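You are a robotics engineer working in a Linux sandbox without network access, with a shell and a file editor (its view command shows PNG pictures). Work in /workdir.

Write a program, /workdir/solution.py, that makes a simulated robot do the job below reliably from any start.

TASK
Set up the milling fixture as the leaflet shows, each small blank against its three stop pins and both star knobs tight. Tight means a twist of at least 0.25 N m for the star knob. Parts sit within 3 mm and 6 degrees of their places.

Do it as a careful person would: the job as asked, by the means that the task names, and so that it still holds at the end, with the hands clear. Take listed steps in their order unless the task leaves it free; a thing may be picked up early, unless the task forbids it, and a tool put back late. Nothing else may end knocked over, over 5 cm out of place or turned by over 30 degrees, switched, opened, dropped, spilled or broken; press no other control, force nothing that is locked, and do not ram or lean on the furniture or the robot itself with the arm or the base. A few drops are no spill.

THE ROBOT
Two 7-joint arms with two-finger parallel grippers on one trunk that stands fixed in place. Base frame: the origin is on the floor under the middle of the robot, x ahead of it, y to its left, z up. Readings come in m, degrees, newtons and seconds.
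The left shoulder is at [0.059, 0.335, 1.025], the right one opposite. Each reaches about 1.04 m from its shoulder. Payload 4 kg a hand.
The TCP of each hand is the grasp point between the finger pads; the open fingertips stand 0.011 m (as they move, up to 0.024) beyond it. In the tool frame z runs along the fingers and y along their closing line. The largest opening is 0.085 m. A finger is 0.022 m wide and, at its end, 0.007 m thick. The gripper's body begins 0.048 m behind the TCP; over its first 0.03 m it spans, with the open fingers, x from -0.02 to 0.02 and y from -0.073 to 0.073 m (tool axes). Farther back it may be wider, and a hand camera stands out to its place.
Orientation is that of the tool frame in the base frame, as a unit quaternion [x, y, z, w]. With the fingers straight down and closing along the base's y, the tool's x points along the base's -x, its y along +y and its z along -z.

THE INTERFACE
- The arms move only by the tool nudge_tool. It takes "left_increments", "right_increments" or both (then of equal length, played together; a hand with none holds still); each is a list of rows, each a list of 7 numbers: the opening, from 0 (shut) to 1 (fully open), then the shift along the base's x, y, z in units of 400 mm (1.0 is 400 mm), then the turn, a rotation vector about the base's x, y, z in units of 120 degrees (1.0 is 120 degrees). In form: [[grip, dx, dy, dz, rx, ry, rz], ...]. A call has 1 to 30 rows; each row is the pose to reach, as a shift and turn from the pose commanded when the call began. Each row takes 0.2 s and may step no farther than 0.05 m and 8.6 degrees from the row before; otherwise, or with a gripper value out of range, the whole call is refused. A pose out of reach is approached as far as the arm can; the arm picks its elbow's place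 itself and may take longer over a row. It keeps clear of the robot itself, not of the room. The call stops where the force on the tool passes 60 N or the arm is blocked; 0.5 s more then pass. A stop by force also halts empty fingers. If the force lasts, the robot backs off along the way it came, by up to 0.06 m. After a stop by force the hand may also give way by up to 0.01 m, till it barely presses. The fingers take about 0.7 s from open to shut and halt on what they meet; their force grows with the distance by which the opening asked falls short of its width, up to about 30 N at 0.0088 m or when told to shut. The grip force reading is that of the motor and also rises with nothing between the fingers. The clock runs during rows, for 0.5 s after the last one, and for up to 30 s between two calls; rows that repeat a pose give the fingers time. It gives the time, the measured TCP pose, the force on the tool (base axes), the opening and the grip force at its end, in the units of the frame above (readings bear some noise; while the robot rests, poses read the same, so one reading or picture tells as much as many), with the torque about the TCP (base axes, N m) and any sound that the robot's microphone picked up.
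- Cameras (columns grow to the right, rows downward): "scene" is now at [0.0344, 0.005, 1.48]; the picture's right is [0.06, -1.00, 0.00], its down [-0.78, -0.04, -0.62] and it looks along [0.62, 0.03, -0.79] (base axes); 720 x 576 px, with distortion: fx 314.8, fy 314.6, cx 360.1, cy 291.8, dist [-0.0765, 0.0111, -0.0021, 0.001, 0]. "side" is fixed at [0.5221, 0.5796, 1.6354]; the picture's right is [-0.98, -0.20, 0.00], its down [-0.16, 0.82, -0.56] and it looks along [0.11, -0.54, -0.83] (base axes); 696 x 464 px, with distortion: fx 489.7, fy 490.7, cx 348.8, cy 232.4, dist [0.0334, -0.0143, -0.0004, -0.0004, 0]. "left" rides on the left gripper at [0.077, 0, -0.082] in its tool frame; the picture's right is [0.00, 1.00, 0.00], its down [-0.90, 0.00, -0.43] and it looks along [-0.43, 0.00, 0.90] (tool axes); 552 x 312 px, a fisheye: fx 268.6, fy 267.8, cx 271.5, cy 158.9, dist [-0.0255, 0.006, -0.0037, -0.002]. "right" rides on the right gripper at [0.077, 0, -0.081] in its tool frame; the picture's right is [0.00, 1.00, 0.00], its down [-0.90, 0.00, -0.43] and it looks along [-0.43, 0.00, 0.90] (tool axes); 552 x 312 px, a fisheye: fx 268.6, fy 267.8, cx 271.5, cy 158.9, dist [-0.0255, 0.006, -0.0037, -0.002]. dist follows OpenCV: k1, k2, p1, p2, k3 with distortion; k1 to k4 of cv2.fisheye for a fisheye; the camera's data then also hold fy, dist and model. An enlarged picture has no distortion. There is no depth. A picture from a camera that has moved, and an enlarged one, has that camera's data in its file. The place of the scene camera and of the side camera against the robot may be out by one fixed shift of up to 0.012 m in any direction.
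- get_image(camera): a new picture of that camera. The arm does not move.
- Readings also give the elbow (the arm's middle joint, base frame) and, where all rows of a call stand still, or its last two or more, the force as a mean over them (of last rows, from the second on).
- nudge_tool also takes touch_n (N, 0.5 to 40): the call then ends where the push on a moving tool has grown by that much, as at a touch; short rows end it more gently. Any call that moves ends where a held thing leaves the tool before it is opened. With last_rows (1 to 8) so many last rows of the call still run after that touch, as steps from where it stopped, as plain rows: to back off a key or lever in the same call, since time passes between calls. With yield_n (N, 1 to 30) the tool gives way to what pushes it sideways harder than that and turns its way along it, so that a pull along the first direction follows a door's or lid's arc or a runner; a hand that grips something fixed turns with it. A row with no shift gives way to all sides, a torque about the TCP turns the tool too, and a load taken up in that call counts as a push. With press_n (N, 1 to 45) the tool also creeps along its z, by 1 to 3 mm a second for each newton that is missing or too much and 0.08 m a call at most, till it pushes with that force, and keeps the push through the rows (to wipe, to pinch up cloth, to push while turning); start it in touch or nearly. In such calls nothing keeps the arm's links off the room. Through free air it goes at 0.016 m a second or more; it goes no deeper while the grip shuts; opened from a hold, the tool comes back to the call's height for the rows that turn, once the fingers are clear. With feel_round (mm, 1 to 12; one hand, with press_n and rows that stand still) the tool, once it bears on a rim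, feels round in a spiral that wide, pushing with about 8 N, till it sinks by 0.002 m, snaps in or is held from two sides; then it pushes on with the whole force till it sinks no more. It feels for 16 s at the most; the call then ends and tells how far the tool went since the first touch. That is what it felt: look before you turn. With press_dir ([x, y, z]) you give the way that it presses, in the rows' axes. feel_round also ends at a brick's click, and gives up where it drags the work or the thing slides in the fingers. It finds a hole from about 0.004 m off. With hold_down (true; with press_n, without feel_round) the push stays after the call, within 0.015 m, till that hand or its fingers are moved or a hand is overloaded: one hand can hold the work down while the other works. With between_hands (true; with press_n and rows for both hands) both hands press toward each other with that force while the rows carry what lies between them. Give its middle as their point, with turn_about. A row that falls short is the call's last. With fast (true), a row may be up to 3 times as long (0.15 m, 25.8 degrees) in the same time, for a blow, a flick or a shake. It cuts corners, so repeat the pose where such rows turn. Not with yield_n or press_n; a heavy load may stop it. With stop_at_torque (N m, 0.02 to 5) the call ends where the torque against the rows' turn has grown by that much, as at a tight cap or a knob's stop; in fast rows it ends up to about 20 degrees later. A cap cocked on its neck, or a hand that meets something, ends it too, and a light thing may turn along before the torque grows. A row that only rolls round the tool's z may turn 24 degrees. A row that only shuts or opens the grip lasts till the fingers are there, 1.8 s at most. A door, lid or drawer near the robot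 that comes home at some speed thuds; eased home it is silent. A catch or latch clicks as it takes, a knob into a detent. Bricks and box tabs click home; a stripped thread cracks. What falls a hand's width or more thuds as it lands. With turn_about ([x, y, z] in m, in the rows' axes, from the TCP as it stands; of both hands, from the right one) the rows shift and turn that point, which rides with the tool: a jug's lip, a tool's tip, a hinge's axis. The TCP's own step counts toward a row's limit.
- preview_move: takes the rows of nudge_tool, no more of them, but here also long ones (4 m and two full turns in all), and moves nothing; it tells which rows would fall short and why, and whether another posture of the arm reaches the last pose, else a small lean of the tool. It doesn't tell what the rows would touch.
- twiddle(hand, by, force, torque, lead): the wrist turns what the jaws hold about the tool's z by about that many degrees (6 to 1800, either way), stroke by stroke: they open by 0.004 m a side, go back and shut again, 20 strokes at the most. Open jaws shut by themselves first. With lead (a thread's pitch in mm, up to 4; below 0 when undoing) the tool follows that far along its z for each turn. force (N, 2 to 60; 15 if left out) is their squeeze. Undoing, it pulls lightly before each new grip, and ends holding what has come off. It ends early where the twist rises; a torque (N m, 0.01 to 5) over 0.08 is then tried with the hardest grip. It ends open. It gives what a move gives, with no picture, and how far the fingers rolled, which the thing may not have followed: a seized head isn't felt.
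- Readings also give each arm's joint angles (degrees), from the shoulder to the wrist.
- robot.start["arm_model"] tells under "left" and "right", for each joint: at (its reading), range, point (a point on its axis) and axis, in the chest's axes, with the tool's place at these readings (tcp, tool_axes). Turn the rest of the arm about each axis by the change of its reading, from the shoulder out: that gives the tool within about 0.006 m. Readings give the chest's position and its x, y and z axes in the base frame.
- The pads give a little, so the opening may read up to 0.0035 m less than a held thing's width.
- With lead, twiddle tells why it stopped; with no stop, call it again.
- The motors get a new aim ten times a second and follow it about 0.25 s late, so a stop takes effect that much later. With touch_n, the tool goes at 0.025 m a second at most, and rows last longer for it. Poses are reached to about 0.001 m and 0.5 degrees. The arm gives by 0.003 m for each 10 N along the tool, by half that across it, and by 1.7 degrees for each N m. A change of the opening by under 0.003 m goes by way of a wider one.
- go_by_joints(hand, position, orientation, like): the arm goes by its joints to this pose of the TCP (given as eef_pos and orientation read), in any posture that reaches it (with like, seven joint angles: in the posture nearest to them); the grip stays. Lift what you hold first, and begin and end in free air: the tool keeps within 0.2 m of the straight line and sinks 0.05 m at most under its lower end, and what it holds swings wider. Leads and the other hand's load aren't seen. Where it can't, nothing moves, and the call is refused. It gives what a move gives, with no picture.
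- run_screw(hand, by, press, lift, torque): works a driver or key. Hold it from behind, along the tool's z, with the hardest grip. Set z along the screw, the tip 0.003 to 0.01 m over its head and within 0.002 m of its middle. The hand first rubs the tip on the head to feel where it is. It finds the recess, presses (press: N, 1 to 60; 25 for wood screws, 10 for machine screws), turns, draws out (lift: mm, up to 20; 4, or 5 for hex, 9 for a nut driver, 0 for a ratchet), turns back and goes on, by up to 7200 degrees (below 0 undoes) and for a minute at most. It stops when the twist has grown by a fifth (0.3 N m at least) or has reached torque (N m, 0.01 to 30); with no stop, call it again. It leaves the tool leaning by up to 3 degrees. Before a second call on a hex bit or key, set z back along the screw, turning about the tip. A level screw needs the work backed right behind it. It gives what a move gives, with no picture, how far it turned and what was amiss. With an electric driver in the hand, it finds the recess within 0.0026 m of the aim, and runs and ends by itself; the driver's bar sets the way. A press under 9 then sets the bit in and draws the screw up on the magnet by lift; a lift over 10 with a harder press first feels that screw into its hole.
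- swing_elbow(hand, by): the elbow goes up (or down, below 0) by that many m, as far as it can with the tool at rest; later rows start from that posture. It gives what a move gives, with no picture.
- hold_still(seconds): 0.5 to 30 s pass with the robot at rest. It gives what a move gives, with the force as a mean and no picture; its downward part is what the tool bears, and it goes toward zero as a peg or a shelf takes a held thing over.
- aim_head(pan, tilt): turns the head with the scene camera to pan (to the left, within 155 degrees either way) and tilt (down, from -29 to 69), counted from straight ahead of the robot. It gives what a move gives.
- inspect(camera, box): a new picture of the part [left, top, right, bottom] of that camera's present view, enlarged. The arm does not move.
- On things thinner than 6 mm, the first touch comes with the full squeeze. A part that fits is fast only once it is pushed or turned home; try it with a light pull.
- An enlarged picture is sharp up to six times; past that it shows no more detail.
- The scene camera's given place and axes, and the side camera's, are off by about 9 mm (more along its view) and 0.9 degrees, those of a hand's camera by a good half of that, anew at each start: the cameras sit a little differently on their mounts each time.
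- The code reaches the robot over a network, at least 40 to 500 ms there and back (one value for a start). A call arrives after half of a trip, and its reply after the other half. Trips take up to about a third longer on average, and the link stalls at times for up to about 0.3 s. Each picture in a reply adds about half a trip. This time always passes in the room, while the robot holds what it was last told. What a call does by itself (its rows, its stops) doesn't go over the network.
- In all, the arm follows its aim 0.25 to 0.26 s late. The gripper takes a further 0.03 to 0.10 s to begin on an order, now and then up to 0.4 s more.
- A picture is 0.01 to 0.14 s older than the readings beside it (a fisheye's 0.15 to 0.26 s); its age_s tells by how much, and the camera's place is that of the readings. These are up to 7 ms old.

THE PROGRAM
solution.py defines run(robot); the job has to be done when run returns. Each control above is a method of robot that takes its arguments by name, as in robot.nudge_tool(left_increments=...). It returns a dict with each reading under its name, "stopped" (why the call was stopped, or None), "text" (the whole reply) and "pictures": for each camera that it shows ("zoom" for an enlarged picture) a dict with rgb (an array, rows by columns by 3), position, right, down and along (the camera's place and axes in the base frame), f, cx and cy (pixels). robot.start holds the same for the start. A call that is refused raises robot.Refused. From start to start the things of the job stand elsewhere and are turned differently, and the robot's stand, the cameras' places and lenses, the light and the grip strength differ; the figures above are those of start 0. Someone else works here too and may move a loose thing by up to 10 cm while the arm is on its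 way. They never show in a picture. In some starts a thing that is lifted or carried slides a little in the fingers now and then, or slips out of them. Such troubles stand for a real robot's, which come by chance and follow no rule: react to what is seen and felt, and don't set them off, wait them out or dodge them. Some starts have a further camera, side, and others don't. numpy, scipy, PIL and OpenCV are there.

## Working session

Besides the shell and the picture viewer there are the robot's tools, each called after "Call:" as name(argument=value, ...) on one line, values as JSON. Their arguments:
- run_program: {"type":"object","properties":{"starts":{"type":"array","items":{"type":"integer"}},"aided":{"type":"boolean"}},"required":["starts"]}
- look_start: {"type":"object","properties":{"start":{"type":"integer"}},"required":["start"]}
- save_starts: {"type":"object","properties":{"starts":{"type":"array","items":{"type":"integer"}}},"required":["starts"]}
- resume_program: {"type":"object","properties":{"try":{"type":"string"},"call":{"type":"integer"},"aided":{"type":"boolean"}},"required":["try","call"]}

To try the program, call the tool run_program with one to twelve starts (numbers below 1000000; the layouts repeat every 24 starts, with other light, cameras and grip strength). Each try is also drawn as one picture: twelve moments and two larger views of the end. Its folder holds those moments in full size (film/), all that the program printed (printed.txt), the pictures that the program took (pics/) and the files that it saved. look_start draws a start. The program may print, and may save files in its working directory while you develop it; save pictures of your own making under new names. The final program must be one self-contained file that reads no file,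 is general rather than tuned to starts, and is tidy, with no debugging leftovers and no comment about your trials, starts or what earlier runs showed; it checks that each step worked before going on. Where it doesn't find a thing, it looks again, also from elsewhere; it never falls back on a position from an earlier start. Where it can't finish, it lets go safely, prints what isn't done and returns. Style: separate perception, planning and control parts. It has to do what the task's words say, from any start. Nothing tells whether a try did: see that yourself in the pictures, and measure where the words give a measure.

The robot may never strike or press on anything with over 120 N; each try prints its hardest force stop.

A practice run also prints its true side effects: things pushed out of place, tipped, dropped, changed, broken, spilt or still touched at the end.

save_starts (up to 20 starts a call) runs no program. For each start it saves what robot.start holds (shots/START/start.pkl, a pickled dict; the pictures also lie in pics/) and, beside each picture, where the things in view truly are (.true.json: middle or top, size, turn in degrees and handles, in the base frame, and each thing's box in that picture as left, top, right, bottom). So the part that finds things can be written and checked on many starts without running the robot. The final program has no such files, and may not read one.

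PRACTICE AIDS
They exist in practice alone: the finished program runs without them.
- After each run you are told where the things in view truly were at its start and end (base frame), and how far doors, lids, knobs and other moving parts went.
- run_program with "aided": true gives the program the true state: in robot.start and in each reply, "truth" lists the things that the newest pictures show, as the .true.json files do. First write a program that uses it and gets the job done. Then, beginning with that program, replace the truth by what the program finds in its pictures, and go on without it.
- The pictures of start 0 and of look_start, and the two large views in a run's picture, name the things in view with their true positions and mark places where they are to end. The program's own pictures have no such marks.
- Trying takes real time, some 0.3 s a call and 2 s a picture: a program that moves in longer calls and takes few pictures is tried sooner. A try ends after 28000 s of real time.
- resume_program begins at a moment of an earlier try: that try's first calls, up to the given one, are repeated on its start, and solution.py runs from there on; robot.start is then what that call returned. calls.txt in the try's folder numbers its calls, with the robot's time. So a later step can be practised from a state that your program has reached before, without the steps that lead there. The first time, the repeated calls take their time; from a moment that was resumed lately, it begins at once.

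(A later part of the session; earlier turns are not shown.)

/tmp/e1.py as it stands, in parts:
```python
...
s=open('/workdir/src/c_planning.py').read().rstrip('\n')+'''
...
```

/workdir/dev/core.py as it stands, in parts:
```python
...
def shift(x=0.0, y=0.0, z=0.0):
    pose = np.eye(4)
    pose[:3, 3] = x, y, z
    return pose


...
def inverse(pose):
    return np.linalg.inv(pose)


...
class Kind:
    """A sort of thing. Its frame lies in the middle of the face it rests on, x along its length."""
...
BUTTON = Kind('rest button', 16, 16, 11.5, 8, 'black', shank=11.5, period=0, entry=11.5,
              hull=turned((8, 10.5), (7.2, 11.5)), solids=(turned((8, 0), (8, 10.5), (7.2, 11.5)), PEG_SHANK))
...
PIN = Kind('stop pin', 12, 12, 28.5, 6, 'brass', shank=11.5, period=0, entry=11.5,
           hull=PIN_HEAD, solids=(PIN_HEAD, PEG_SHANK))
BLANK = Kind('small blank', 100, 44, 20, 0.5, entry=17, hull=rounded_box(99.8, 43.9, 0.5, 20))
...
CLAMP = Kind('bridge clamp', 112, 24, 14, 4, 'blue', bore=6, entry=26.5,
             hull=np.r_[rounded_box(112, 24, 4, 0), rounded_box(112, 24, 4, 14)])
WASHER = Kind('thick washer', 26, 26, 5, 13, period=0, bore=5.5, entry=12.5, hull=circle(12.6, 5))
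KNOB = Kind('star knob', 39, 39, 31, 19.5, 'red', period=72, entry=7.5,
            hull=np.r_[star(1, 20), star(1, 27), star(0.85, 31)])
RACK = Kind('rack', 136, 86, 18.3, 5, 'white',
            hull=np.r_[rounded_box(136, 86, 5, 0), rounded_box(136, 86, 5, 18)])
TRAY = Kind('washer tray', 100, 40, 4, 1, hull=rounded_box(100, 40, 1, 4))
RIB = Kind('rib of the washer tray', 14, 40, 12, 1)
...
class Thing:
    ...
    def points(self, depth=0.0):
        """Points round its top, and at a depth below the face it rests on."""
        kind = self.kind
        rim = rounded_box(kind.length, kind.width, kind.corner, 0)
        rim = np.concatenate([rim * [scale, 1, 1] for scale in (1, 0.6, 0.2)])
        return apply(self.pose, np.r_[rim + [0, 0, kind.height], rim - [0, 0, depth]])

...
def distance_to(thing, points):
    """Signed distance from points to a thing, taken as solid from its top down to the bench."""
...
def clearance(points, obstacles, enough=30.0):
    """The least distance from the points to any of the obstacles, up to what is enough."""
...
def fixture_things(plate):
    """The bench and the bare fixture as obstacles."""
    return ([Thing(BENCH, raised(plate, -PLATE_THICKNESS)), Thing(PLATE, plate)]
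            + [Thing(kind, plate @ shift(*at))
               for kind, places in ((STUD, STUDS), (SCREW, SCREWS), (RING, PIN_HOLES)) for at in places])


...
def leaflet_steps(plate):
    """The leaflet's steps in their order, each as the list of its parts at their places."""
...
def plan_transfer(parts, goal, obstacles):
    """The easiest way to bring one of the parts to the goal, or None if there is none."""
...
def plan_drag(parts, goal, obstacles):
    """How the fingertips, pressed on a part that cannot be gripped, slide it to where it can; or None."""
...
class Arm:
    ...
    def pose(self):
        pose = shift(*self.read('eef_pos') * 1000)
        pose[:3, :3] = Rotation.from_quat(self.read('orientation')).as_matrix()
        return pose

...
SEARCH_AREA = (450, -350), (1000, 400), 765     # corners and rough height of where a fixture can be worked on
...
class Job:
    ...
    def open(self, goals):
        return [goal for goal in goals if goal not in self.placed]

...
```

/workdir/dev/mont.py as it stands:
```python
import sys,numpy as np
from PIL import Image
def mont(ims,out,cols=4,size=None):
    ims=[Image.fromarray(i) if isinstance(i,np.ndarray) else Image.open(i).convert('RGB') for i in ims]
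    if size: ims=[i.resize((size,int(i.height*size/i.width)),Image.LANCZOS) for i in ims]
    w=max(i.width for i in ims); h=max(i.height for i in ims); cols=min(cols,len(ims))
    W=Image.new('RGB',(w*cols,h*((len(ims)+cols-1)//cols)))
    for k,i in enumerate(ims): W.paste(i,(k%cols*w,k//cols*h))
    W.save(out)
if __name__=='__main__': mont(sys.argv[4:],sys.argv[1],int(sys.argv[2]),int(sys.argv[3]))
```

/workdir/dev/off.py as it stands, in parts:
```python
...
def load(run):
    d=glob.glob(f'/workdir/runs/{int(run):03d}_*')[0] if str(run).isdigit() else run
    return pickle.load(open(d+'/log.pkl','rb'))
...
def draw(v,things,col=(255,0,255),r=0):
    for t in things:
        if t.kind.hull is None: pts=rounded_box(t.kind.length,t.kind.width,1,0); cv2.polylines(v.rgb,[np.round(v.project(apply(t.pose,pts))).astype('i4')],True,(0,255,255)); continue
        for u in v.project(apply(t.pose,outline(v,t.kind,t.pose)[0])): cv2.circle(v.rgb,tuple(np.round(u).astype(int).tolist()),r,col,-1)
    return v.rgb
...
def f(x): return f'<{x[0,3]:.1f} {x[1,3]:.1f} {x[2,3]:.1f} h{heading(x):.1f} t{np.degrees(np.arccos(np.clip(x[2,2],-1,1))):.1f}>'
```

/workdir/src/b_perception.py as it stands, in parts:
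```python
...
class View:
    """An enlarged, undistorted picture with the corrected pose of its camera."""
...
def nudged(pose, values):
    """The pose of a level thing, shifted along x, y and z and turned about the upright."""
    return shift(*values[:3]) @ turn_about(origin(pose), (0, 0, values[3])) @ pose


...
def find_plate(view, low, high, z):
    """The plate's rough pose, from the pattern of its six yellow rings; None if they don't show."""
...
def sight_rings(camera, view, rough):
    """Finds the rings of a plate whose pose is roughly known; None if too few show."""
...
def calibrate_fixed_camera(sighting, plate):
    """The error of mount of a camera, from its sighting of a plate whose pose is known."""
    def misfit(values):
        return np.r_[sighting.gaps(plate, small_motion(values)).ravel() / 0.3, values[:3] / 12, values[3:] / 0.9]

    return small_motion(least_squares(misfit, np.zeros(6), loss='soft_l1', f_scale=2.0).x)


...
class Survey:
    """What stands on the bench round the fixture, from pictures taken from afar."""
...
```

View /tmp/m.png

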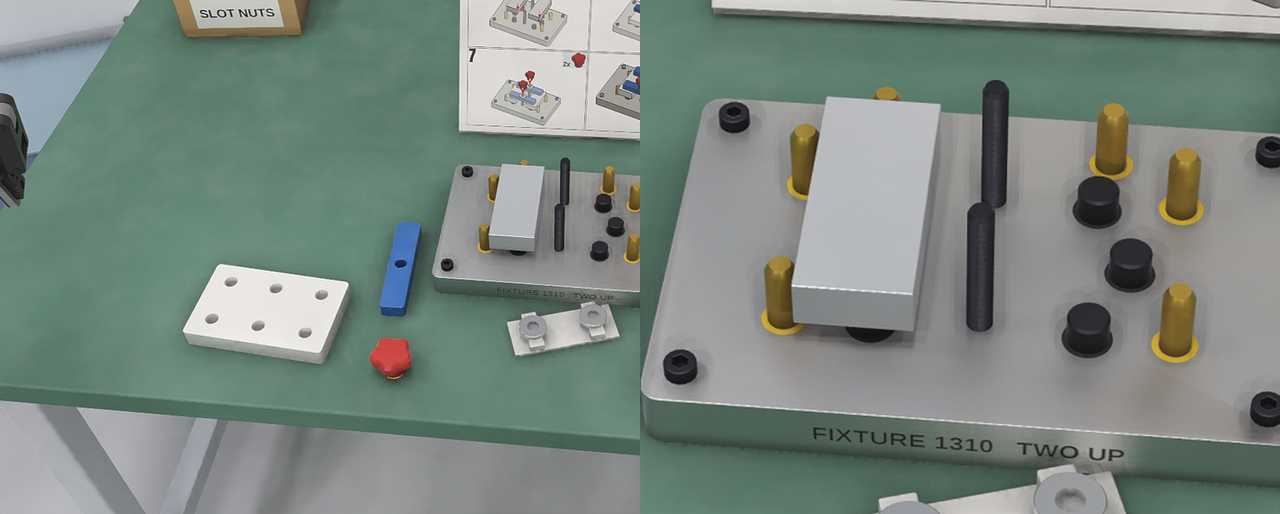

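```bash
cd /workdir/dev; cat > pics.py <<'E'
"""views from a final-build run's pics folder"""
from off import *
import json
from PIL import Image
NOM=shift(725.2,40,765)
def pic(path,mount=np.eye(4)):
    p=json.load(open(path[:-4]+'.json')); p['rgb']=np.array(Image.open(path).convert('RGB')); v=View(p,mount); v.rgb=p['rgb'].copy(); return v
def files(run): return sorted(glob.glob(f'/workdir/runs/{run}/pics/*_zoom.png'),key=lambda s:int(s.split('/')[-1].split('_')[0]))
def scene_mount(run):
    F=files(run); pl=find_plate(pic(F[0]),*SEARCH_AREA); return calibrate_fixed_camera(sight_rings('scene',pic(F[1]),pl),NOM)
E
python3 - <<'E'
from pics import *
r='051_start20'; F=files(r); M=scene_mount(r)
V=[pic(x,M) for x in F[-3:-1]]
S=Survey(V,NOM)
print([(t.kind.name,f(t.pose)) for t in S.things if t.kind.name not in('backdrop',RIB.name)])
print([(round(t.pose[0,3]-t.kind.length/2),round(t.pose[1,3])) for t in S.things if t.kind.name=='backdrop'])
mont([draw(v,S.things) for v in V],'/tmp/m.png',2,700)
pickle.dump([(t.kind.name,t.kind.length,t.kind.width,t.kind.height,t.pose) for t in S.things],open('/tmp/s20.pkl','wb'))
E
```

```text
[('rack', '<599.7 310.1 740.0 h85.2 t0.0>'), ('rack', '<609.3 -204.3 740.0 h91.3 t0.0>'), ('star knob', '<555.9 -64.7 740.0 h-24.8 t0.0>'), ('star knob', '<550.5 179.2 740.0 h37.6 t0.0>'), ('bridge clamp', '<731.1 -180.4 740.0 h0.4 t0.0>'), ('bridge clamp', '<669.6 195.9 740.0 h2.0 t0.0>'), ('small blank', '<804.9 -111.1 740.0 h23.5 t0.0>'), ('washer tray', '<609.9 29.2 740.0 h108.3 t0.0>'), ('thick washer', '<619.0 1.7 752.0 h108.3 t0.0>'), ('thick washer', '<600.8 56.8 752.0 h108.3 t0.0>')]
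[(896, -264), (892, -230), (892, -190), (890, -150), (890, -110), (890, -70), (888, -30), (888, 10), (904, 50), (884, 90), (884, 130), (884, 170), (1004, 193)]
```

View /tmp/m.png

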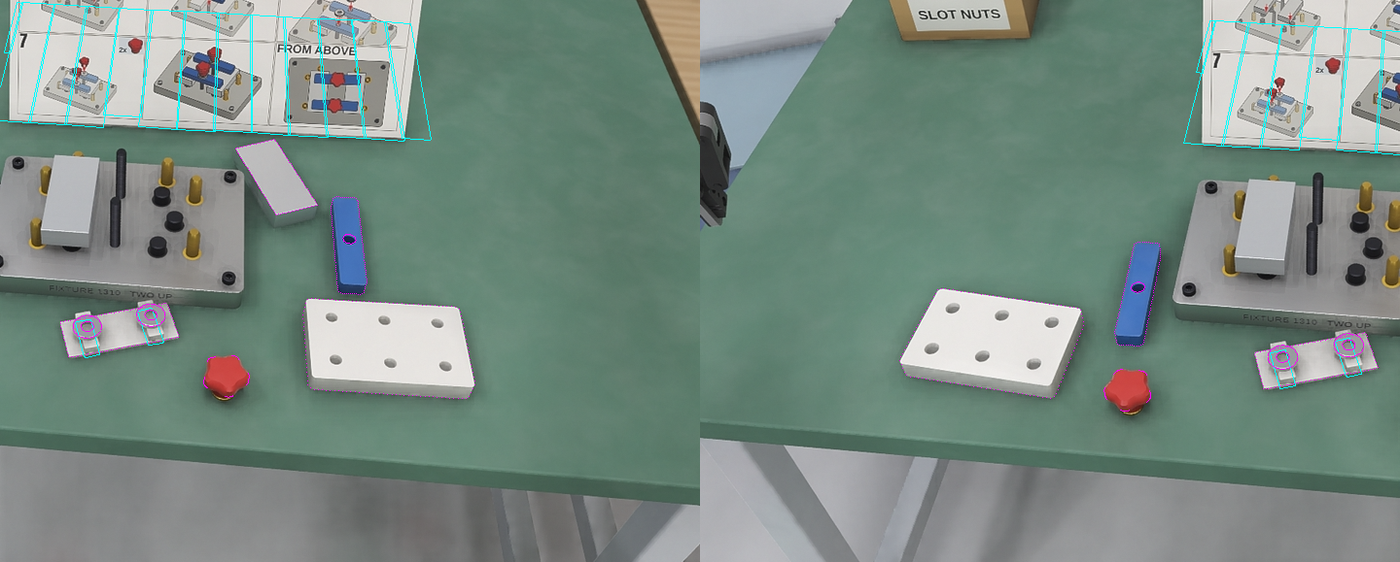

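```bash
cd /workdir/dev; cat mc.py | head -60; nproc; python3 - <<'E'
from pics import *
import os
out={}
for s in range(12,24):
    r=f'051_start{s}'; F=files(r); M=scene_mount(r)
    sc=[x for x in F if json.load(open(x[:-4]+'.json'))['position'][2]>1.4]
    S=Survey([pic(x,M) for x in sc[2:4]],NOM)
    out[s]=[(t.kind.name,t.kind.length,t.kind.width,t.kind.height,t.pose) for t in S.things]
for s in range(168,180):
    L=load(f'/workdir/runs/048_start{s}'); k=min(L['snap']); d=NOM@inverse(L['plate'])
    out[s-168]=[(*x[:4],d@x[4]) for x in L['snap'][k]['loose']]
pickle.dump(out,open('/tmp/layouts.pkl','wb'))
for s in sorted(out):
    n=[x[0] for x in out[s]]
    print(s,[n.count(k.name) for k in (RACK,BUTTON,PIN,BLANK,CLAMP,TRAY,KNOB)],min(round(x[4][0,3]-x[1]/2) for x in out[s] if x[0]=='backdrop'),end='; ')
E
```

```text
from off import *
import time
from collections import Counter
rng=np.random.default_rng(int(sys.argv[1])); C=Counter(); N=int(sys.argv[2])
for r in sys.argv[3:]:
    L=load('../runs/'+r); i=[i for i in range(12,17) if L['views'][i][3]=='scene'==L['views'][i+1][3]][-1]
    plate=L['plate']; loose0=Survey([view(L,i,False),view(L,i+1,False)],plate).things; steps=leaflet_steps(plate)
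    for n in range(N):
        s=int(rng.random()<0.3); kind=(BUTTON,PIN)[s]; k=rng.integers(6)
        pegs=[t for t in loose0 if t.kind is kind]; rng.shuffle(pegs)
        loose=[t for t in loose0 if t not in pegs[:k+1] and not (s and t.kind is BUTTON)]; placed=steps[0]*s+steps[s][:k]; goals=steps[s][k:]
        ob=fixture_things(plate)+loose+placed
        def at(p,yaw,down):
            fl=floor_under(p,ob)
            pose=shift(*p[:2],fl+kind.height)@turn(y=180) if down else shift(*p[:2],fl+kind.width/2)@turn(z=yaw)@turn(y=90)@shift(z=-0.3*kind.height)
            pts=apply(pose,np.concatenate([circle(kind.width/2,z,12) for z in np.linspace(0,kind.height,6)]+[circle(4.9,z,12) for z in (-5,-11)]))
            return Thing(kind,pose) if clearance(pts,rising_over(fl,ob))>0 and fl<plate[2,3]+1 else None
        while True:
            u=rng.random(); p=origin(pegs[k].pose)*u+origin(goals[0].pose)*(1-u)+rng.normal(0,15,3); yaw=rng.uniform(0,360); down=not s and rng.random()<0.25
            peg=at(p,yaw,down)
            if peg: break
        for _ in range(0 if down else int(rng.exponential(35))):
            p=p+apply(turn(z=yaw),[0,1,0]); q=at(p,yaw,down)
            if q: peg=q
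            elif floor_under(p,ob)>peg.pose[2,3]-9: break
        holes=[h for h in holes_in([t for t in loose if t.kind is RACK])+[g.pose for g in goals] if floor_under(origin(h),ob)<h[2,3]+2]
        t0=time.time(); look=plan_close_look(origin(peg.pose),ob)
        sl=look and round(np.linalg.norm(origin(look[1][0])-origin(look[1][2]))/2)
        T=plan_rescue(peg,holes,plate,ob); res=T and ('stand' if tilt(T.target)<1 else 'lay'+('_end' if T.width>20 else ''))+('_skew' if T.play>20 else '')
        if not T: T=plan_sweep(peg,plate,ob); res='sweep'
        if not T: res='none'
        C[kind.name,res]+=1; C['look',sl]+=1; dt=time.time()-t0
        if res in('sweep','none') or dt>8 or not look: print(r,kind.name,f(peg.pose),res,T and (T.side,f(peg.pose@T.grip),difference(peg.pose,T.target)[0][:2],round(T.cost,1)),f'{dt:.1f}s',sl,flush=True)
print(sorted(C.items(),key=str))
2
0 [2, 6, 6, 2, 2, 1, 2] 888; 1 [2, 6, 6, 2, 2, 1, 2] 898; 2 [2, 6, 6, 2, 2, 1, 2] 868; 3 [2, 6, 6, 2, 2, 1, 2] 886; 4 [2, 6, 6, 2, 2, 1, 2] 922; 5 [2, 6, 6, 2, 2, 1, 2] 938; 6 [2, 6, 6, 2, 2, 1, 2] 870; 7 [2, 6, 6, 2, 2, 1, 2] 882; 8 [2, 6, 6, 2, 2, 1, 2] 920; 9 [2, 6, 6, 2, 2, 1, 2] 869; 10 [2, 6, 6, 2, 2, 1, 2] 866; 11 [2, 6, 6, 2, 2, 1, 2] 886; 12 [2, 6, 6, 2, 2, 1, 2] 880; 13 [2, 6, 6, 2, 2, 1, 2] 910; 14 [2, 6, 6, 2, 2, 1, 2] 920; 15 [2, 6, 6, 2, 2, 1, 2] 860; 16 [2, 6, 6, 2, 2, 1, 2] 974; 17 [2, 6, 6, 2, 2, 1, 2] 922; 18 [2, 6, 6, 2, 2, 1, 2] 872; 19 [2, 6, 6, 2, 2, 1, 2] 958; 20 [2, 6, 6, 2, 2, 1, 2] 884; 21 [2, 6, 6, 2, 2, 1, 2] 882; 22 [2, 6, 6, 2, 2, 1, 2] 886; 23 [2, 6, 6, 2, 2, 1, 2] 886; 
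```

```bash
cd /workdir/dev; cat > crowd.py <<'E'
"""crowd.py seed n : planning-only Monte Carlo of crowded benches; crowd.py file.pkl : re-run saved hard cases"""
import os; os.environ['OMP_NUM_THREADS']=os.environ['OPENBLAS_NUM_THREADS']='1'
from off import *
import time
from collections import Counter
NOM=shift(725.2,40,765); steps=leaflet_steps(NOM); FIX=fixture_things(NOM)
known={k.name:k for k in list(vars(core).values())[::-1] if isinstance(k,Kind)}
un=lambda items:[Thing(known.get(n) or Kind(n,l,w,h,1),p.copy()) for n,l,w,h,p in items if n not in (PIN.name,BUTTON.name)]
pk=lambda things:[(t.kind.name,t.kind.length,t.kind.width,t.kind.height,t.pose.copy()) for t in things]
LAY=pickle.load(open('/tmp/layouts.pkl','rb'))
def free(t,loose,gap):
    o=[x for x in FIX[1:2]+loose if x is not t]; p=t.points(); p[:,2]=741
    return clearance(p,o)>gap and all(distance_to(t,x.points()*[1,1,0]).min()>gap for x in o) and t.pose[0,3]>520 and -360<t.pose[1,3]<420
def sample(rng):
    loose=un(LAY[rng.integers(24)]); mov=[t for t in loose if t.kind in (BLANK,CLAMP,KNOB)]
    for t,r in [(t,25) for t in mov]+[(mov[rng.integers(len(mov))],100) for _ in range(2)]:
        p0=t.pose
        for _ in range(200):
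            a=rng.uniform(0,7); d=r*np.sqrt(rng.random()); t.pose=nudged(p0,(d*np.cos(a),d*np.sin(a),0,rng.uniform(-15,15)))
            if free(t,loose,8): break
        else: t.pose=p0
    return loose
def play(loose):
    placed=steps[0]+steps[1]; log=[]
    for goals in (steps[2],steps[3],steps[4],steps[5]):
        kind=goals[0].kind; goals=list(goals)
        if kind is WASHER: placed+=goals; loose=[t for t in loose if t.kind is not WASHER]; continue
        for _ in range(8):
            n=len(goals)
            for g in list(goals):
                T=plan_transfer([t for t in loose if t.kind is kind],g,FIX+loose+placed)
                if T: loose.remove(T.part); placed.append(g); goals.remove(g)
            if not goals: break
            if len(goals)<n: continue
            parts=[t for t in loose if t.kind is kind]; ob=FIX+loose+placed; t0=time.time()
            T=plan_drag(parts,goals[0],ob); how='drag'
            if not T and hasattr(core,'plan_making_room'): T=plan_making_room(parts,NOM,ob); how='room' if T and T.play else 'roomdrag'
            if not T: return log+[f'NONE {kind.name}'],loose
            log.append(how+' '+kind.name.split()[1]+('(slow)' if time.time()-t0>25 else '')); T.part.pose=T.target
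        else: return log+[f'NONE loop {kind.name}'],loose
    return log,loose
if __name__=='__main__':
    C=Counter(); hard=[]
    if sys.argv[1].endswith('.pkl'): cases=[un(c) for a in sys.argv[1:] for c in pickle.load(open(a,'rb'))]
    elif sys.argv[1]=='real': cases=[un(LAY[s]) for s in range(24)]
    else: rng=np.random.default_rng(int(sys.argv[1])); cases=[sample(rng) for _ in range(int(sys.argv[2]))]
    for i,loose in enumerate(cases):
        c=pk(loose); log,left=play(loose); C.update(log or ['direct'])
        if any(not l.startswith('drag') for l in log): hard.append(c)
        if log and not sys.argv[1].isdigit(): print(i,log,[f(t.pose) for t in left if t.kind.name in log[-1]] if 'NONE' in log[-1] else '',flush=True)
    if sys.argv[1].isdigit(): pickle.dump(hard,open(f'/tmp/hard{sys.argv[1]}.pkl','wb'))
    print(len(cases),dict(C))
E
time (python3 crowd.py real; python3 crowd.py 1 100) & time python3 crowd.py 2 120; wait
```

```text
2 ['drag blank'] 
6 ['drag blank'] 
12 ['drag blank'] 
14 ['drag clamp'] 
15 ['drag blank', 'drag clamp'] 
20 ['drag blank', 'NONE small blank'] ['<804.9 -111.1 740.0 h23.5 t0.0>']
22 ['drag blank'] 
23 ['drag blank'] 
24 {'direct': 16, 'drag blank': 7, 'drag clamp': 2, 'NONE small blank': 1}
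120 {'direct': 92, 'drag blank': 24, 'drag clamp': 4}
100 {'drag blank': 26, 'direct': 71, 'drag clamp': 7}
real	0m50.137s
user	0m48.170s
sys	0m0.063s

real	0m54.013s
user	0m51.580s
sys	0m0.097s
```

```bash
cd /workdir; ls; ls dev; wc -l src/* dev/src/* 2>/dev/null; cat dev/build.sh; cat dev/crowd.py
```

```text
__pycache__
dev
pics
runs
shots
solution.py
src
start0
ah.py
base.py
bl.sh
build.sh
cal0.py
core.py
crowd.py
drop1.py
drop2.py
drop3.py
drop4.py
ed.py
ev.py
fal.py
falall.py
feel.py
fin.py
ins.py
knob.py
lk.py
mc.py
meas.py
mont.py
off.py
p.sh
pegstat.py
pics.py
plan_test.py
resume.py
rp.py
seat.py
show.py
slide.py
surv.py
surv2.py
tr.sh
tw.py
wrap.py
  330 src/a_model.py
  564 src/b_perception.py
  360 src/c_planning.py
  345 src/d_control.py
  324 src/e_job.py
 1923 total
#!/bin/sh
# build.sh [final | extra.py]
cd /workdir
cat src/a_model.py src/b_perception.py src/c_planning.py src/d_control.py src/e_job.py > dev/core.py
if [ "$1" = final ]; then cp dev/core.py solution.py; else cat dev/core.py dev/wrap.py $1 > solution.py; fi
python3 -m py_compile solution.py && wc -l dev/core.py
"""crowd.py seed n : planning-only Monte Carlo of crowded benches; crowd.py file.pkl : re-run saved hard cases"""
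import os; os.environ['OMP_NUM_THREADS']=os.environ['OPENBLAS_NUM_THREADS']='1'
from off import *
import time
from collections import Counter
NOM=shift(725.2,40,765); steps=leaflet_steps(NOM); FIX=fixture_things(NOM)
known={k.name:k for k in list(vars(core).values())[::-1] if isinstance(k,Kind)}
un=lambda items:[Thing(known.get(n) or Kind(n,l,w,h,1),p.copy()) for n,l,w,h,p in items if n not in (PIN.name,BUTTON.name)]
pk=lambda things:[(t.kind.name,t.kind.length,t.kind.width,t.kind.height,t.pose.copy()) for t in things]
LAY=pickle.load(open('/tmp/layouts.pkl','rb'))
def free(t,loose,gap):
    o=[x for x in FIX[1:2]+loose if x is not t]; p=t.points(); p[:,2]=741
    return clearance(p,o)>gap and all(distance_to(t,x.points()*[1,1,0]).min()>gap for x in o) and t.pose[0,3]>520 and -360<t.pose[1,3]<420
def sample(rng):
    loose=un(LAY[rng.integers(24)]); mov=[t for t in loose if t.kind in (BLANK,CLAMP,KNOB)]
    for t,r in [(t,25) for t in mov]+[(mov[rng.integers(len(mov))],100) for _ in range(2)]:
        p0=t.pose
        for _ in range(200):
            a=rng.uniform(0,7); d=r*np.sqrt(rng.random()); t.pose=nudged(p0,(d*np.cos(a),d*np.sin(a),0,rng.uniform(-15,15)))
            if free(t,loose,8): break
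        else: t.pose=p0
    return loose
def play(loose):
    placed=steps[0]+steps[1]; log=[]
    for goals in (steps[2],steps[3],steps[4],steps[5]):
        kind=goals[0].kind; goals=list(goals)
        if kind is WASHER: placed+=goals; loose=[t for t in loose if t.kind is not WASHER]; continue
        for _ in range(8):
            n=len(goals)
            for g in list(goals):
                T=plan_transfer([t for t in loose if t.kind is kind],g,FIX+loose+placed)
                if T: loose.remove(T.part); placed.append(g); goals.remove(g)
            if not goals: break
            if len(goals)<n: continue
            parts=[t for t in loose if t.kind is kind]; ob=FIX+loose+placed; t0=time.time()
            T=plan_drag(parts,goals[0],ob); how='drag'
            if not T and hasattr(core,'plan_making_room'): T=plan_making_room(parts,NOM,ob); how='room' if T and T.play else 'roomdrag'
            if not T: return log+[f'NONE {kind.name}'],loose
            log.append(how+' '+kind.name.split()[1]+('(slow)' if time.time()-t0>25 else '')); T.part.pose=T.target
        else: return log+[f'NONE loop {kind.name}'],loose
    return log,loose
if __name__=='__main__':
    C=Counter(); hard=[]
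    if sys.argv[1].endswith('.pkl'): cases=[un(c) for a in sys.argv[1:] for c in pickle.load(open(a,'rb'))]
    elif sys.argv[1]=='real': cases=[un(LAY[s]) for s in range(24)]
    else: rng=np.random.default_rng(int(sys.argv[1])); cases=[sample(rng) for _ in range(int(sys.argv[2]))]
    for i,loose in enumerate(cases):
        c=pk(loose); log,left=play(loose); C.update(log or ['direct'])
        if any(not l.startswith('drag') for l in log): hard.append(c)
        if log and not sys.argv[1].isdigit(): print(i,log,[f(t.pose) for t in left if t.kind.name in log[-1]] if 'NONE' in log[-1] else '',flush=True)
    if sys.argv[1].isdigit(): pickle.dump(hard,open(f'/tmp/hard{sys.argv[1]}.pkl','wb'))
    print(len(cases),dict(C))
```

```bash
cd /workdir; cat src/c_planning.py
```

```text
# ======================================================================================================
# Planning: viewpoints, grips, reach and paths
# ======================================================================================================

SHOULDERS = {'left': np.array([60.0, 335.0, 1025.0]), 'right': np.array([60.0, -335.0, 1025.0])}
WRIST_ON_TOOL = np.array([0.0, 0.0, -309.5])
WRIST_REACH = 290.0, 728.0
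FREE_AIR = 1000.0               # a height at which a hand is far above everything on the bench
PARKED = {'left': shift(500, 450, FREE_AIR) @ leaning(15, 15), 'right': shift(500, -450, FREE_AIR) @ leaning(-15, 15)}
PARKED_JOINTS = [-15.0, 13.0, 0.0, 102.0, 0.0, 50.0, 0.0]
LEAST_CLEARANCE = 1.5
ALL_ROUND = tuple(range(0, 360, 15))


def inward(side):
    """The sign of the azimuths that point from this arm's side toward the middle."""
    return -1 if side == 'left' else 1


def rising_over(height, obstacles):
    return [thing for thing in obstacles if thing.top > height + 1.0]


def strain(side, tool):
    """How awkward a tool pose is for an arm; infinite where it is out of reach."""
    wrist = apply(tool, WRIST_ON_TOOL) - SHOULDERS[side]
    twist = abs(wrap(heading(tool) - np.degrees(np.arctan2(wrist[1], wrist[0]))))
    cramp = WRIST_REACH[0] - np.linalg.norm(wrist)
    stretch = max(np.linalg.norm(wrist), np.linalg.norm(wrist + [0, 0, 60])) - WRIST_REACH[1]
    if cramp > 0 or stretch > 0 or twist > 115:
        return np.inf
    across = inward(side) * wrist[1] - 350
    return (twist / 70) ** 2 + max(0.0, 2 + cramp / 30, 1 + stretch / 25) + max(0.0, across / 100)


def pose_cost(side, tool, opening, obstacles):
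    """The strain of a tool pose, plus a price for coming near to things."""
    cost = strain(side, tool)
    if np.isfinite(cost):
        room = clearance(apply(tool, gripper_points(opening)), obstacles, 9.0)
        cost += np.inf if room < LEAST_CLEARANCE else 0.1 * (9 - room) ** 2
    return cost


def halfway(start, end):
    """The tool pose between two others. It faces the front, as the wrist cannot turn through the back."""
    leans = [turn(z=-heading(pose)) @ shift(*-origin(pose)) @ pose for pose in (start, end)]
    return shift(*(origin(start) + origin(end)) / 2) @ turn(z=(heading(start) + heading(end)) / 2) @ blend(*leans, 0.5)


def plan_path(start, end, points, obstacles):
    """Waypoints up, across and down, as low as keeps these points of the tool's frame well clear."""
    offset, rotation = difference(start, end)
    shares = np.linspace(0, 1, int(np.linalg.norm(offset) / 24 + np.linalg.norm(rotation) / 20) + 2)
    lowest = min(start[2, 3], end[2, 3])
    for level in np.arange(lowest, lowest + 200, 10):
        first, last = (raised(pose, max(0.0, level - pose[2, 3])) for pose in (start, end))
        middle = halfway(first, last)
        if all(clearance(apply(blend(middle, pose, share), points), obstacles, 15.0) > 14
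               for pose in (first, last) for share in shares):
            break
    return [first, middle, last, end]


# ---- Viewpoints of the hand cameras ------------------------------------------------------------------

OPEN_TO_LOOK = 80


def viewing_pose(target, azimuth, lean, distance):
    """The tool pose at which the hand camera looks straight at the target."""
    return shift(*target) @ leaning(azimuth, lean) @ shift(*-(CAMERA_ON_TOOL + distance * CAMERA_AXIS))


def calibration_poses(side, plate):
    """Views of the plate that differ enough to tell every error of the camera's mount apart."""
    return [viewing_pose(origin(plate) + [ahead, inward(side) * across, 0], inward(side) * azimuth, lean, distance)
            for azimuth, lean, distance, ahead, across in
            [(0, 25, 260, 15, -70), (80, 30, 235, 0, 10), (25, 10, 235, -40, 0), (10, 28, 260, 15, 70),
             (-30, 33, 240, 15, 0), (20, 40, 240, 25, 0)]]


def overview_poses(side, plate):
    """Views down on this arm's half of the bench, each with the point that it looks at."""
    targets = [origin(plate) + [ahead, -inward(side) * outward, -PLATE_THICKNESS]
               for ahead, outward in [(-120, 300), (90, 300), (70, 60), (-120, 60)]]
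    return [(viewing_pose(target, 0, 35, 370), target) for target in targets]


def plan_close_look(target, obstacles):
    """The arm and four tool poses from which its camera sees the target from different sides; or None."""
    for azimuths, slant, distance in itertools.product(((-30, 0, 30), (-60, 60)), (0.65, 0.3), (175, 205, 240, 280)):
        choices = []
        for side, lean, azimuth in itertools.product(SHOULDERS, (20, 32, 44), azimuths):
            poses = [viewing_pose(target, azimuth, lean + more, distance) @ shift(y=aside * slant * distance)
                     for aside, more in ((-1, 5), (0, 30), (1, 5), (0, 0))]
            cost = sum(pose_cost(side, pose, OPEN_TO_LOOK, obstacles) for pose in poses)
            choices.append((cost + lean / 30, side, poses))
        cost, side, poses = min(choices, key=lambda choice: choice[0])
        if cost < 7:
            return side, poses
    return None


# ---- Parts that stand as they should -------------------------------------------------------------------

@dataclass(frozen=True)
class Grasp:
    """One way in which the fingers take a part."""
    width: float                # between the pads
    low: float                  # height of the pads' lowest corner over the part's underside
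    ahead: float                # how far the fingertips stand ahead of the part's middle
    azimuths: tuple             # choices for the tool's heading, in the part's frame
    price: float = 0.0
    aside: float = 0.0          # from the part's middle to the middle between the pads

    @property
    def drop(self):
        """How high over its place the part is let go, where the pads reach below it."""
        return max(0.0, 1.2 - self.low)

    def grip(self, azimuth, lean):
        """The tool's pose in the part's frame."""
        height = self.low + PAD_HALF_WIDTH * abs(np.sin(np.radians(lean)))
        tips = shift(self.ahead if lean >= 0 else -self.ahead, self.aside, height)
        return turn(z=azimuth) @ tips @ leaning(0, lean) @ shift(z=-fingertip(self.width))


GRASPS = {BUTTON: [Grasp(16, 1.3, 5.5, ALL_ROUND)],
          PIN: [Grasp(12, 10, 5, ALL_ROUND)],
          BLANK: [Grasp(44, 4, ahead, (0, 180), price) for ahead, price in ((6, 0), (12, 0.5), (0, 1))],
          CLAMP: [Grasp(24, 2.5, ahead, (0, 180), price) for ahead, price in ((4, 0), (-8, 0.5))],
          WASHER: [Grasp(26, -3, 4, ALL_ROUND), Grasp(26, 0.1, 9.5, ALL_ROUND, 8)],
          # A lobe faces a hollow, so the middle between the pads is off the knob's axis.
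          KNOB: [Grasp(36, 13, 4, tuple(range(first, 360, 72)), aside=aside)
                 for first, aside in ((18, -1.4), (54, 1.4))]}
LEANS = (22, 15, 29, 36, 43)
LEAST_PLAY = 7                  # how much wider than a part the fingers open round it


@dataclass
class Transfer:
    """A part's way from where it lies to where it is set down."""
    side: str
    part: Thing
    grip: np.ndarray            # the tool's pose in the part's frame
    width: float                # between the pads
    target: np.ndarray          # the part's pose as it is let go
    cost: float
    play: int = LEAST_PLAY

    @property
    def opening(self):
        return self.width + self.play


def widened(transfer, others):
    """The transfer with the fingers as wide open round the part as its neighbours allow."""
    points = apply(transfer.part.pose @ transfer.grip, gripper_points(transfer.opening))
    room = clearance(points, rising_over(points[:, 2].min() - 1, others))
    return replace(transfer, play=transfer.play + round(np.clip(room - 3.5, 0, 9)))


def without(part, things):
    return [thing for thing in things if thing is not part]


def plan_transfer(parts, goal, obstacles):
    """The easiest way to bring one of the parts to the goal, or None if there is none."""
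    def easiest(side, grasp, lean, pose, others):
        others = rising_over(pose[2, 3] + min(grasp.low - 1, 0), others)
        return min((pose_cost(side, pose @ grasp.grip(azimuth, lean), grasp.width + LEAST_PLAY, others), azimuth)
                   for azimuth in grasp.azimuths)

    round_goal = [thing for thing in obstacles if thing not in parts or distance_to(thing, origin(goal.pose)) > 0]
    best, least = None, np.inf
    for grasp, lean, side in itertools.product(GRASPS[goal.kind], LEANS, SHOULDERS):
        free_to_turn = replace(grasp, azimuths=ALL_ROUND) if goal.kind is KNOB else grasp
        target = raised(goal.pose, grasp.drop)
        cost, at_goal = easiest(side, free_to_turn, lean, target, round_goal)
        cost += ((lean - LEANS[0]) / 12) ** 2 + grasp.price
        for part in parts if cost < least else []:
            more, at_part = easiest(side, grasp, lean, part.pose, without(part, obstacles))
            if cost + more < least:
                least = cost + more
                best = Transfer(side, part, grasp.grip(at_part, lean), grasp.width,
                                target @ turn(z=at_goal - at_part), least)
    return best and widened(best, without(best.part, obstacles))


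def ways_out(points, distance, others):
    """The level shifts that bring these points no nearer to anything, those into most room first."""
    for offset in sorted(circle(distance, 0, 18), key=lambda offset: -clearance(points + offset, others)):
        rooms = [clearance(points + share * offset, others) for share in np.linspace(0, 1, 12)]
        if min(rooms) > min(rooms[0] - 0.2, 4):
            yield offset


def plan_slide(part, offset, point, width, others, pushed=None):
    """The easiest way to move the lowest corner of the fingertips from a point by an offset, or None.

    If a thing is to be pushed, the fingers begin clear of it and then run well into it."""
    best, least = None, np.inf
    for side, azimuth, lean in itertools.product(SHOULDERS, range(-90, 91, 30), (15, 29, 43, 55)):
        tool = shift(*point) @ Grasp(width, 0, PAD_HALF_WIDTH * np.cos(np.radians(lean)), ()).grip(azimuth, lean)
        way = [shift(*share * offset) @ tool for share in np.linspace(0, 1, 5)]
        cost = lean / 30
        for pose in way:
            cost += pose_cost(side, pose, width, others) / 2 if cost < least else 0
        if cost < least and pushed:
            gaps = [clearance(apply(pose, gripper_points(width)), [pushed]) for pose in way]
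            cost += 0 if gaps[0] > 0 and min(gaps) < -3.5 else np.inf
        if cost < least:
            least = cost
            best = Transfer(side, part, inverse(part.pose) @ tool, width, shift(*offset) @ part.pose, cost, play=0)
    return best


def plan_drag(parts, goal, obstacles):
    """How the fingertips, pressed on a part that cannot be gripped, slide it to where it can; or None."""
    for off_middle, distance, part in itertools.product((0, 9), (25, 45, 70, 100, 15), parts):
        others = rising_over(part.pose[2, 3], without(part, obstacles))
        for offset in ways_out(part.points(), distance, others):
            moved = Thing(part.kind, shift(*offset) @ part.pose)
            if floor_under(origin(moved.pose) + offset * 4 / distance, without(part, obstacles)) < part.pose[2, 3] - 1:
                continue                # it would tip over an edge
            if clearance(moved.points(), others) > 15 and plan_transfer([moved], goal, without(part, obstacles)):
                point = apply(part.pose, [0, 0, part.kind.height]) + offset * off_middle / distance
                transfer = plan_slide(part, offset, point, 10, others)
                if transfer:
                    return transfer
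    return None


# ---- Parts that have fallen ------------------------------------------------------------------------------
# The pose of a fallen part keeps its y axis level. The hand takes it leaning back and sets it down
# leaning forward, or the other way round, which stands it up.

LEANS_AT_FALLEN = (20, 5, 40, -15, -30, 60)
AHEAD_OF_FALLEN = (-7.7, -5.5, -3, 0.5, 3, 5.5, 8, 12, 16)
HIGHEST_RELEASE = 6.5           # a peg that is let go this high over its place is in its hole and drops home


def lowest_pad_corner(tool, width):
    return apply(tool, [(x, 0, fingertip(width)) for x in (-PAD_HALF_WIDTH, PAD_HALF_WIDTH)])[:, 2].min()


def floor_of(part, obstacles):
    """The height down to which the fingers go beside a fallen part."""
    middle, head = part.surface().mean(axis=0), apply(part.pose, [0, 0, part.kind.height / 2])
    return max(floor_under(middle, obstacles), head[2] - max(9, 0.4 * part.kind.length))


def hold_depth(tool, width, contacts):
    """How far the best of the points of contact lies inside the edge of the pads."""
    x, _, z = apply(inverse(tool), contacts).T
    return np.minimum(PAD_HALF_WIDTH - np.abs(x), fingertip(width) - z).max()


def holds_on_fallen(part, others):
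    """The ways in which a fallen part can lie between the pads: (pose, grasp, points of contact, play)."""
    kind, level = part.kind, abs(tilt(part.pose) - 90) < 10
    sides = Grasp(kind.width, 1, 0, (0, 180))
    axis = np.outer(kind.height / 2 + np.linspace(-1, 1, 7) * min(0.35 * kind.height, 10), [0, 0, 1])
    for roll in ALL_ROUND[::2] if abs(part.pose[2, 2]) > 0.99 else [0]:
        yield part.pose @ turn(z=roll), sides, apply(part.pose, axis), LEAST_PLAY
    if level and kind in (BUTTON, PIN):
        ends = Grasp(kind.height + kind.shank, 1, 0, (90, 270), price=3)
        yield part.pose, ends, apply(part.pose, [(0, 0, (kind.height - kind.shank) / 2)]), LEAST_PLAY
    # Pads that shut askew on a lying pin turn it into line.
    for skew in (-35, 35) if level and kind is PIN else ():
        pose = turn_about(apply(part.pose, axis.mean(axis=0)), (0, 0, skew)) @ part.pose
        if clearance(Thing(kind, pose).surface(), others) > 1:
            yield pose, replace(sides, price=2.5), apply(pose, axis), LEAST_PLAY + 16


def grips_on_fallen(part, obstacles):
    """The ways to take a fallen part, as transfers that have no target yet."""
    floor = floor_of(part, obstacles)
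    others = rising_over(floor, obstacles)
    for pose, grasp, contacts, play in holds_on_fallen(part, others):
        frame = shift(*contacts.mean(axis=0)[:2], floor) @ turn(z=heading(pose @ turn(z=90)) - 90)
        for azimuth, lean, ahead in itertools.product(grasp.azimuths, LEANS_AT_FALLEN, AHEAD_OF_FALLEN):
            tool = frame @ replace(grasp, ahead=ahead).grip(azimuth, lean)
            depth = hold_depth(tool, grasp.width, contacts)
            for side in SHOULDERS if depth > 2.5 else []:
                cost = (pose_cost(side, tool, grasp.width + play, others) + grasp.price + max(0, 5.5 - depth)
                        + abs(lean - 20) / 30 + abs(ahead - 5.5) / 10)
                if np.isfinite(cost):
                    yield Transfer(side, Thing(part.kind, pose), inverse(pose) @ tool, grasp.width, None, cost, play)


def plan_regrip(part, targets, obstacles):
    """The easiest way to bring a fallen part to one of the targets, given as (price, pose, height of its floor)."""
    best, least = None, np.inf
    for transfer in sorted(grips_on_fallen(part, obstacles), key=lambda transfer: transfer.cost):
        for price, pose, floor in targets:
            tool = pose @ transfer.grip
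            lean = np.degrees(np.arctan2(tool[2, 0], -tool[2, 2]))
            if transfer.cost + price > least or abs(tool[2, 1]) > 0.15 or not -32 < lean < 62:
                continue
            lift = max(0.0, floor + 1 - lowest_pad_corner(tool, transfer.width))
            cost = pose_cost(transfer.side, raised(tool, lift), transfer.width + LEAST_PLAY,
                             rising_over(floor, obstacles))
            cost += transfer.cost + price + 0.3 * lift
            if cost < least and lift < HIGHEST_RELEASE:
                best, least = replace(transfer, target=raised(pose, lift), cost=cost), cost
    return best and widened(best, obstacles)


def plan_setting_down(part, angle, plate, obstacles):
    """How to set a fallen part at this tilt on a free spot of the bench, where it is easy to take; or None."""
    kind, bench = part.kind, plate[2, 3] - PLATE_THICKNESS
    others = rising_over(bench, obstacles)
    points = Thing(kind, turn(y=angle)).surface()
    resting = shift(-points[:, 0].mean(), 0, -points[:, 2].min()) @ turn(y=angle)
    radius = np.ptp(points[:, 0]) / 2
    spots = [np.r_[plate[:2, 3] + [x, y], bench] for x in range(-150, 76, 25) for y in range(-400, 401, 25)]
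    rooms = [clearance(spot[None], others, radius + 55) - radius for spot in spots]
    next_lean = min(LEANS_AT_FALLEN) if angle and kind.shank else LEANS[0]
    next_grip = Grasp(kind.width, 1, 0, ()).grip(0, next_lean)
    targets = []
    for side, yaw in itertools.product(SHOULDERS, ALL_ROUND):
        next_yaw = yaw if next_lean < 0 else wrap(yaw, 180)
        choices = [(pose_cost(side, shift(*spot) @ turn(z=next_yaw) @ next_grip, 50, others) + (55 - room) / 15,
                    shift(*spot) @ turn(z=yaw) @ resting, bench) for spot, room in zip(spots, rooms) if room > 20]
        targets += sorted(choices, key=lambda choice: choice[0])[:12:3]
    return plan_regrip(part, [target for target in targets if target[0] < 6], obstacles)


def plan_rescue(part, holes, plate, obstacles):
    """How to put a fallen part as it should stand, or else on its side so that this can be done next; or None."""
    transfer = None
    if part.kind in (BUTTON, PIN):
        targets = [(0, hole @ turn(z=yaw), hole[2, 3]) for hole in holes for yaw in ALL_ROUND]
        transfer = plan_regrip(part, targets, obstacles)
    elif part.kind.shank:
        transfer = plan_setting_down(part, 0, plate, obstacles)
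    return transfer or plan_setting_down(part, np.clip(tilt(part.pose), *part.kind.lying), plate, obstacles)


def plan_sweep(part, plate, obstacles):
    """How the shut fingers push a fallen part out of a corner where it cannot be gripped; or None."""
    floor, box = floor_of(part, obstacles), bounds(part)
    others = rising_over(floor, obstacles)
    middle = np.r_[box.pose[:2, 3], floor + 2]
    for push in (35, 20, 10):
        for offset in ways_out(part.surface(), push, others):
            ahead, across = offset / push, np.cross(offset / push, [0, 0, 1])
            extent = ((middle - part.surface()) @ ahead).max()
            if floor > plate[2, 3] - 1 and ahead[0] > 0:
                continue                # it might roll off the far side of the plate and out of reach
            for gap, aside in itertools.product((7, 14, 24), (0, 7, -7, 13, -13)):
                behind = middle - (extent + gap) * ahead + aside * across
                transfer = plan_slide(part, (push + gap) * ahead, behind, 0, others, box)
                if transfer:
                    return transfer
    return None
```

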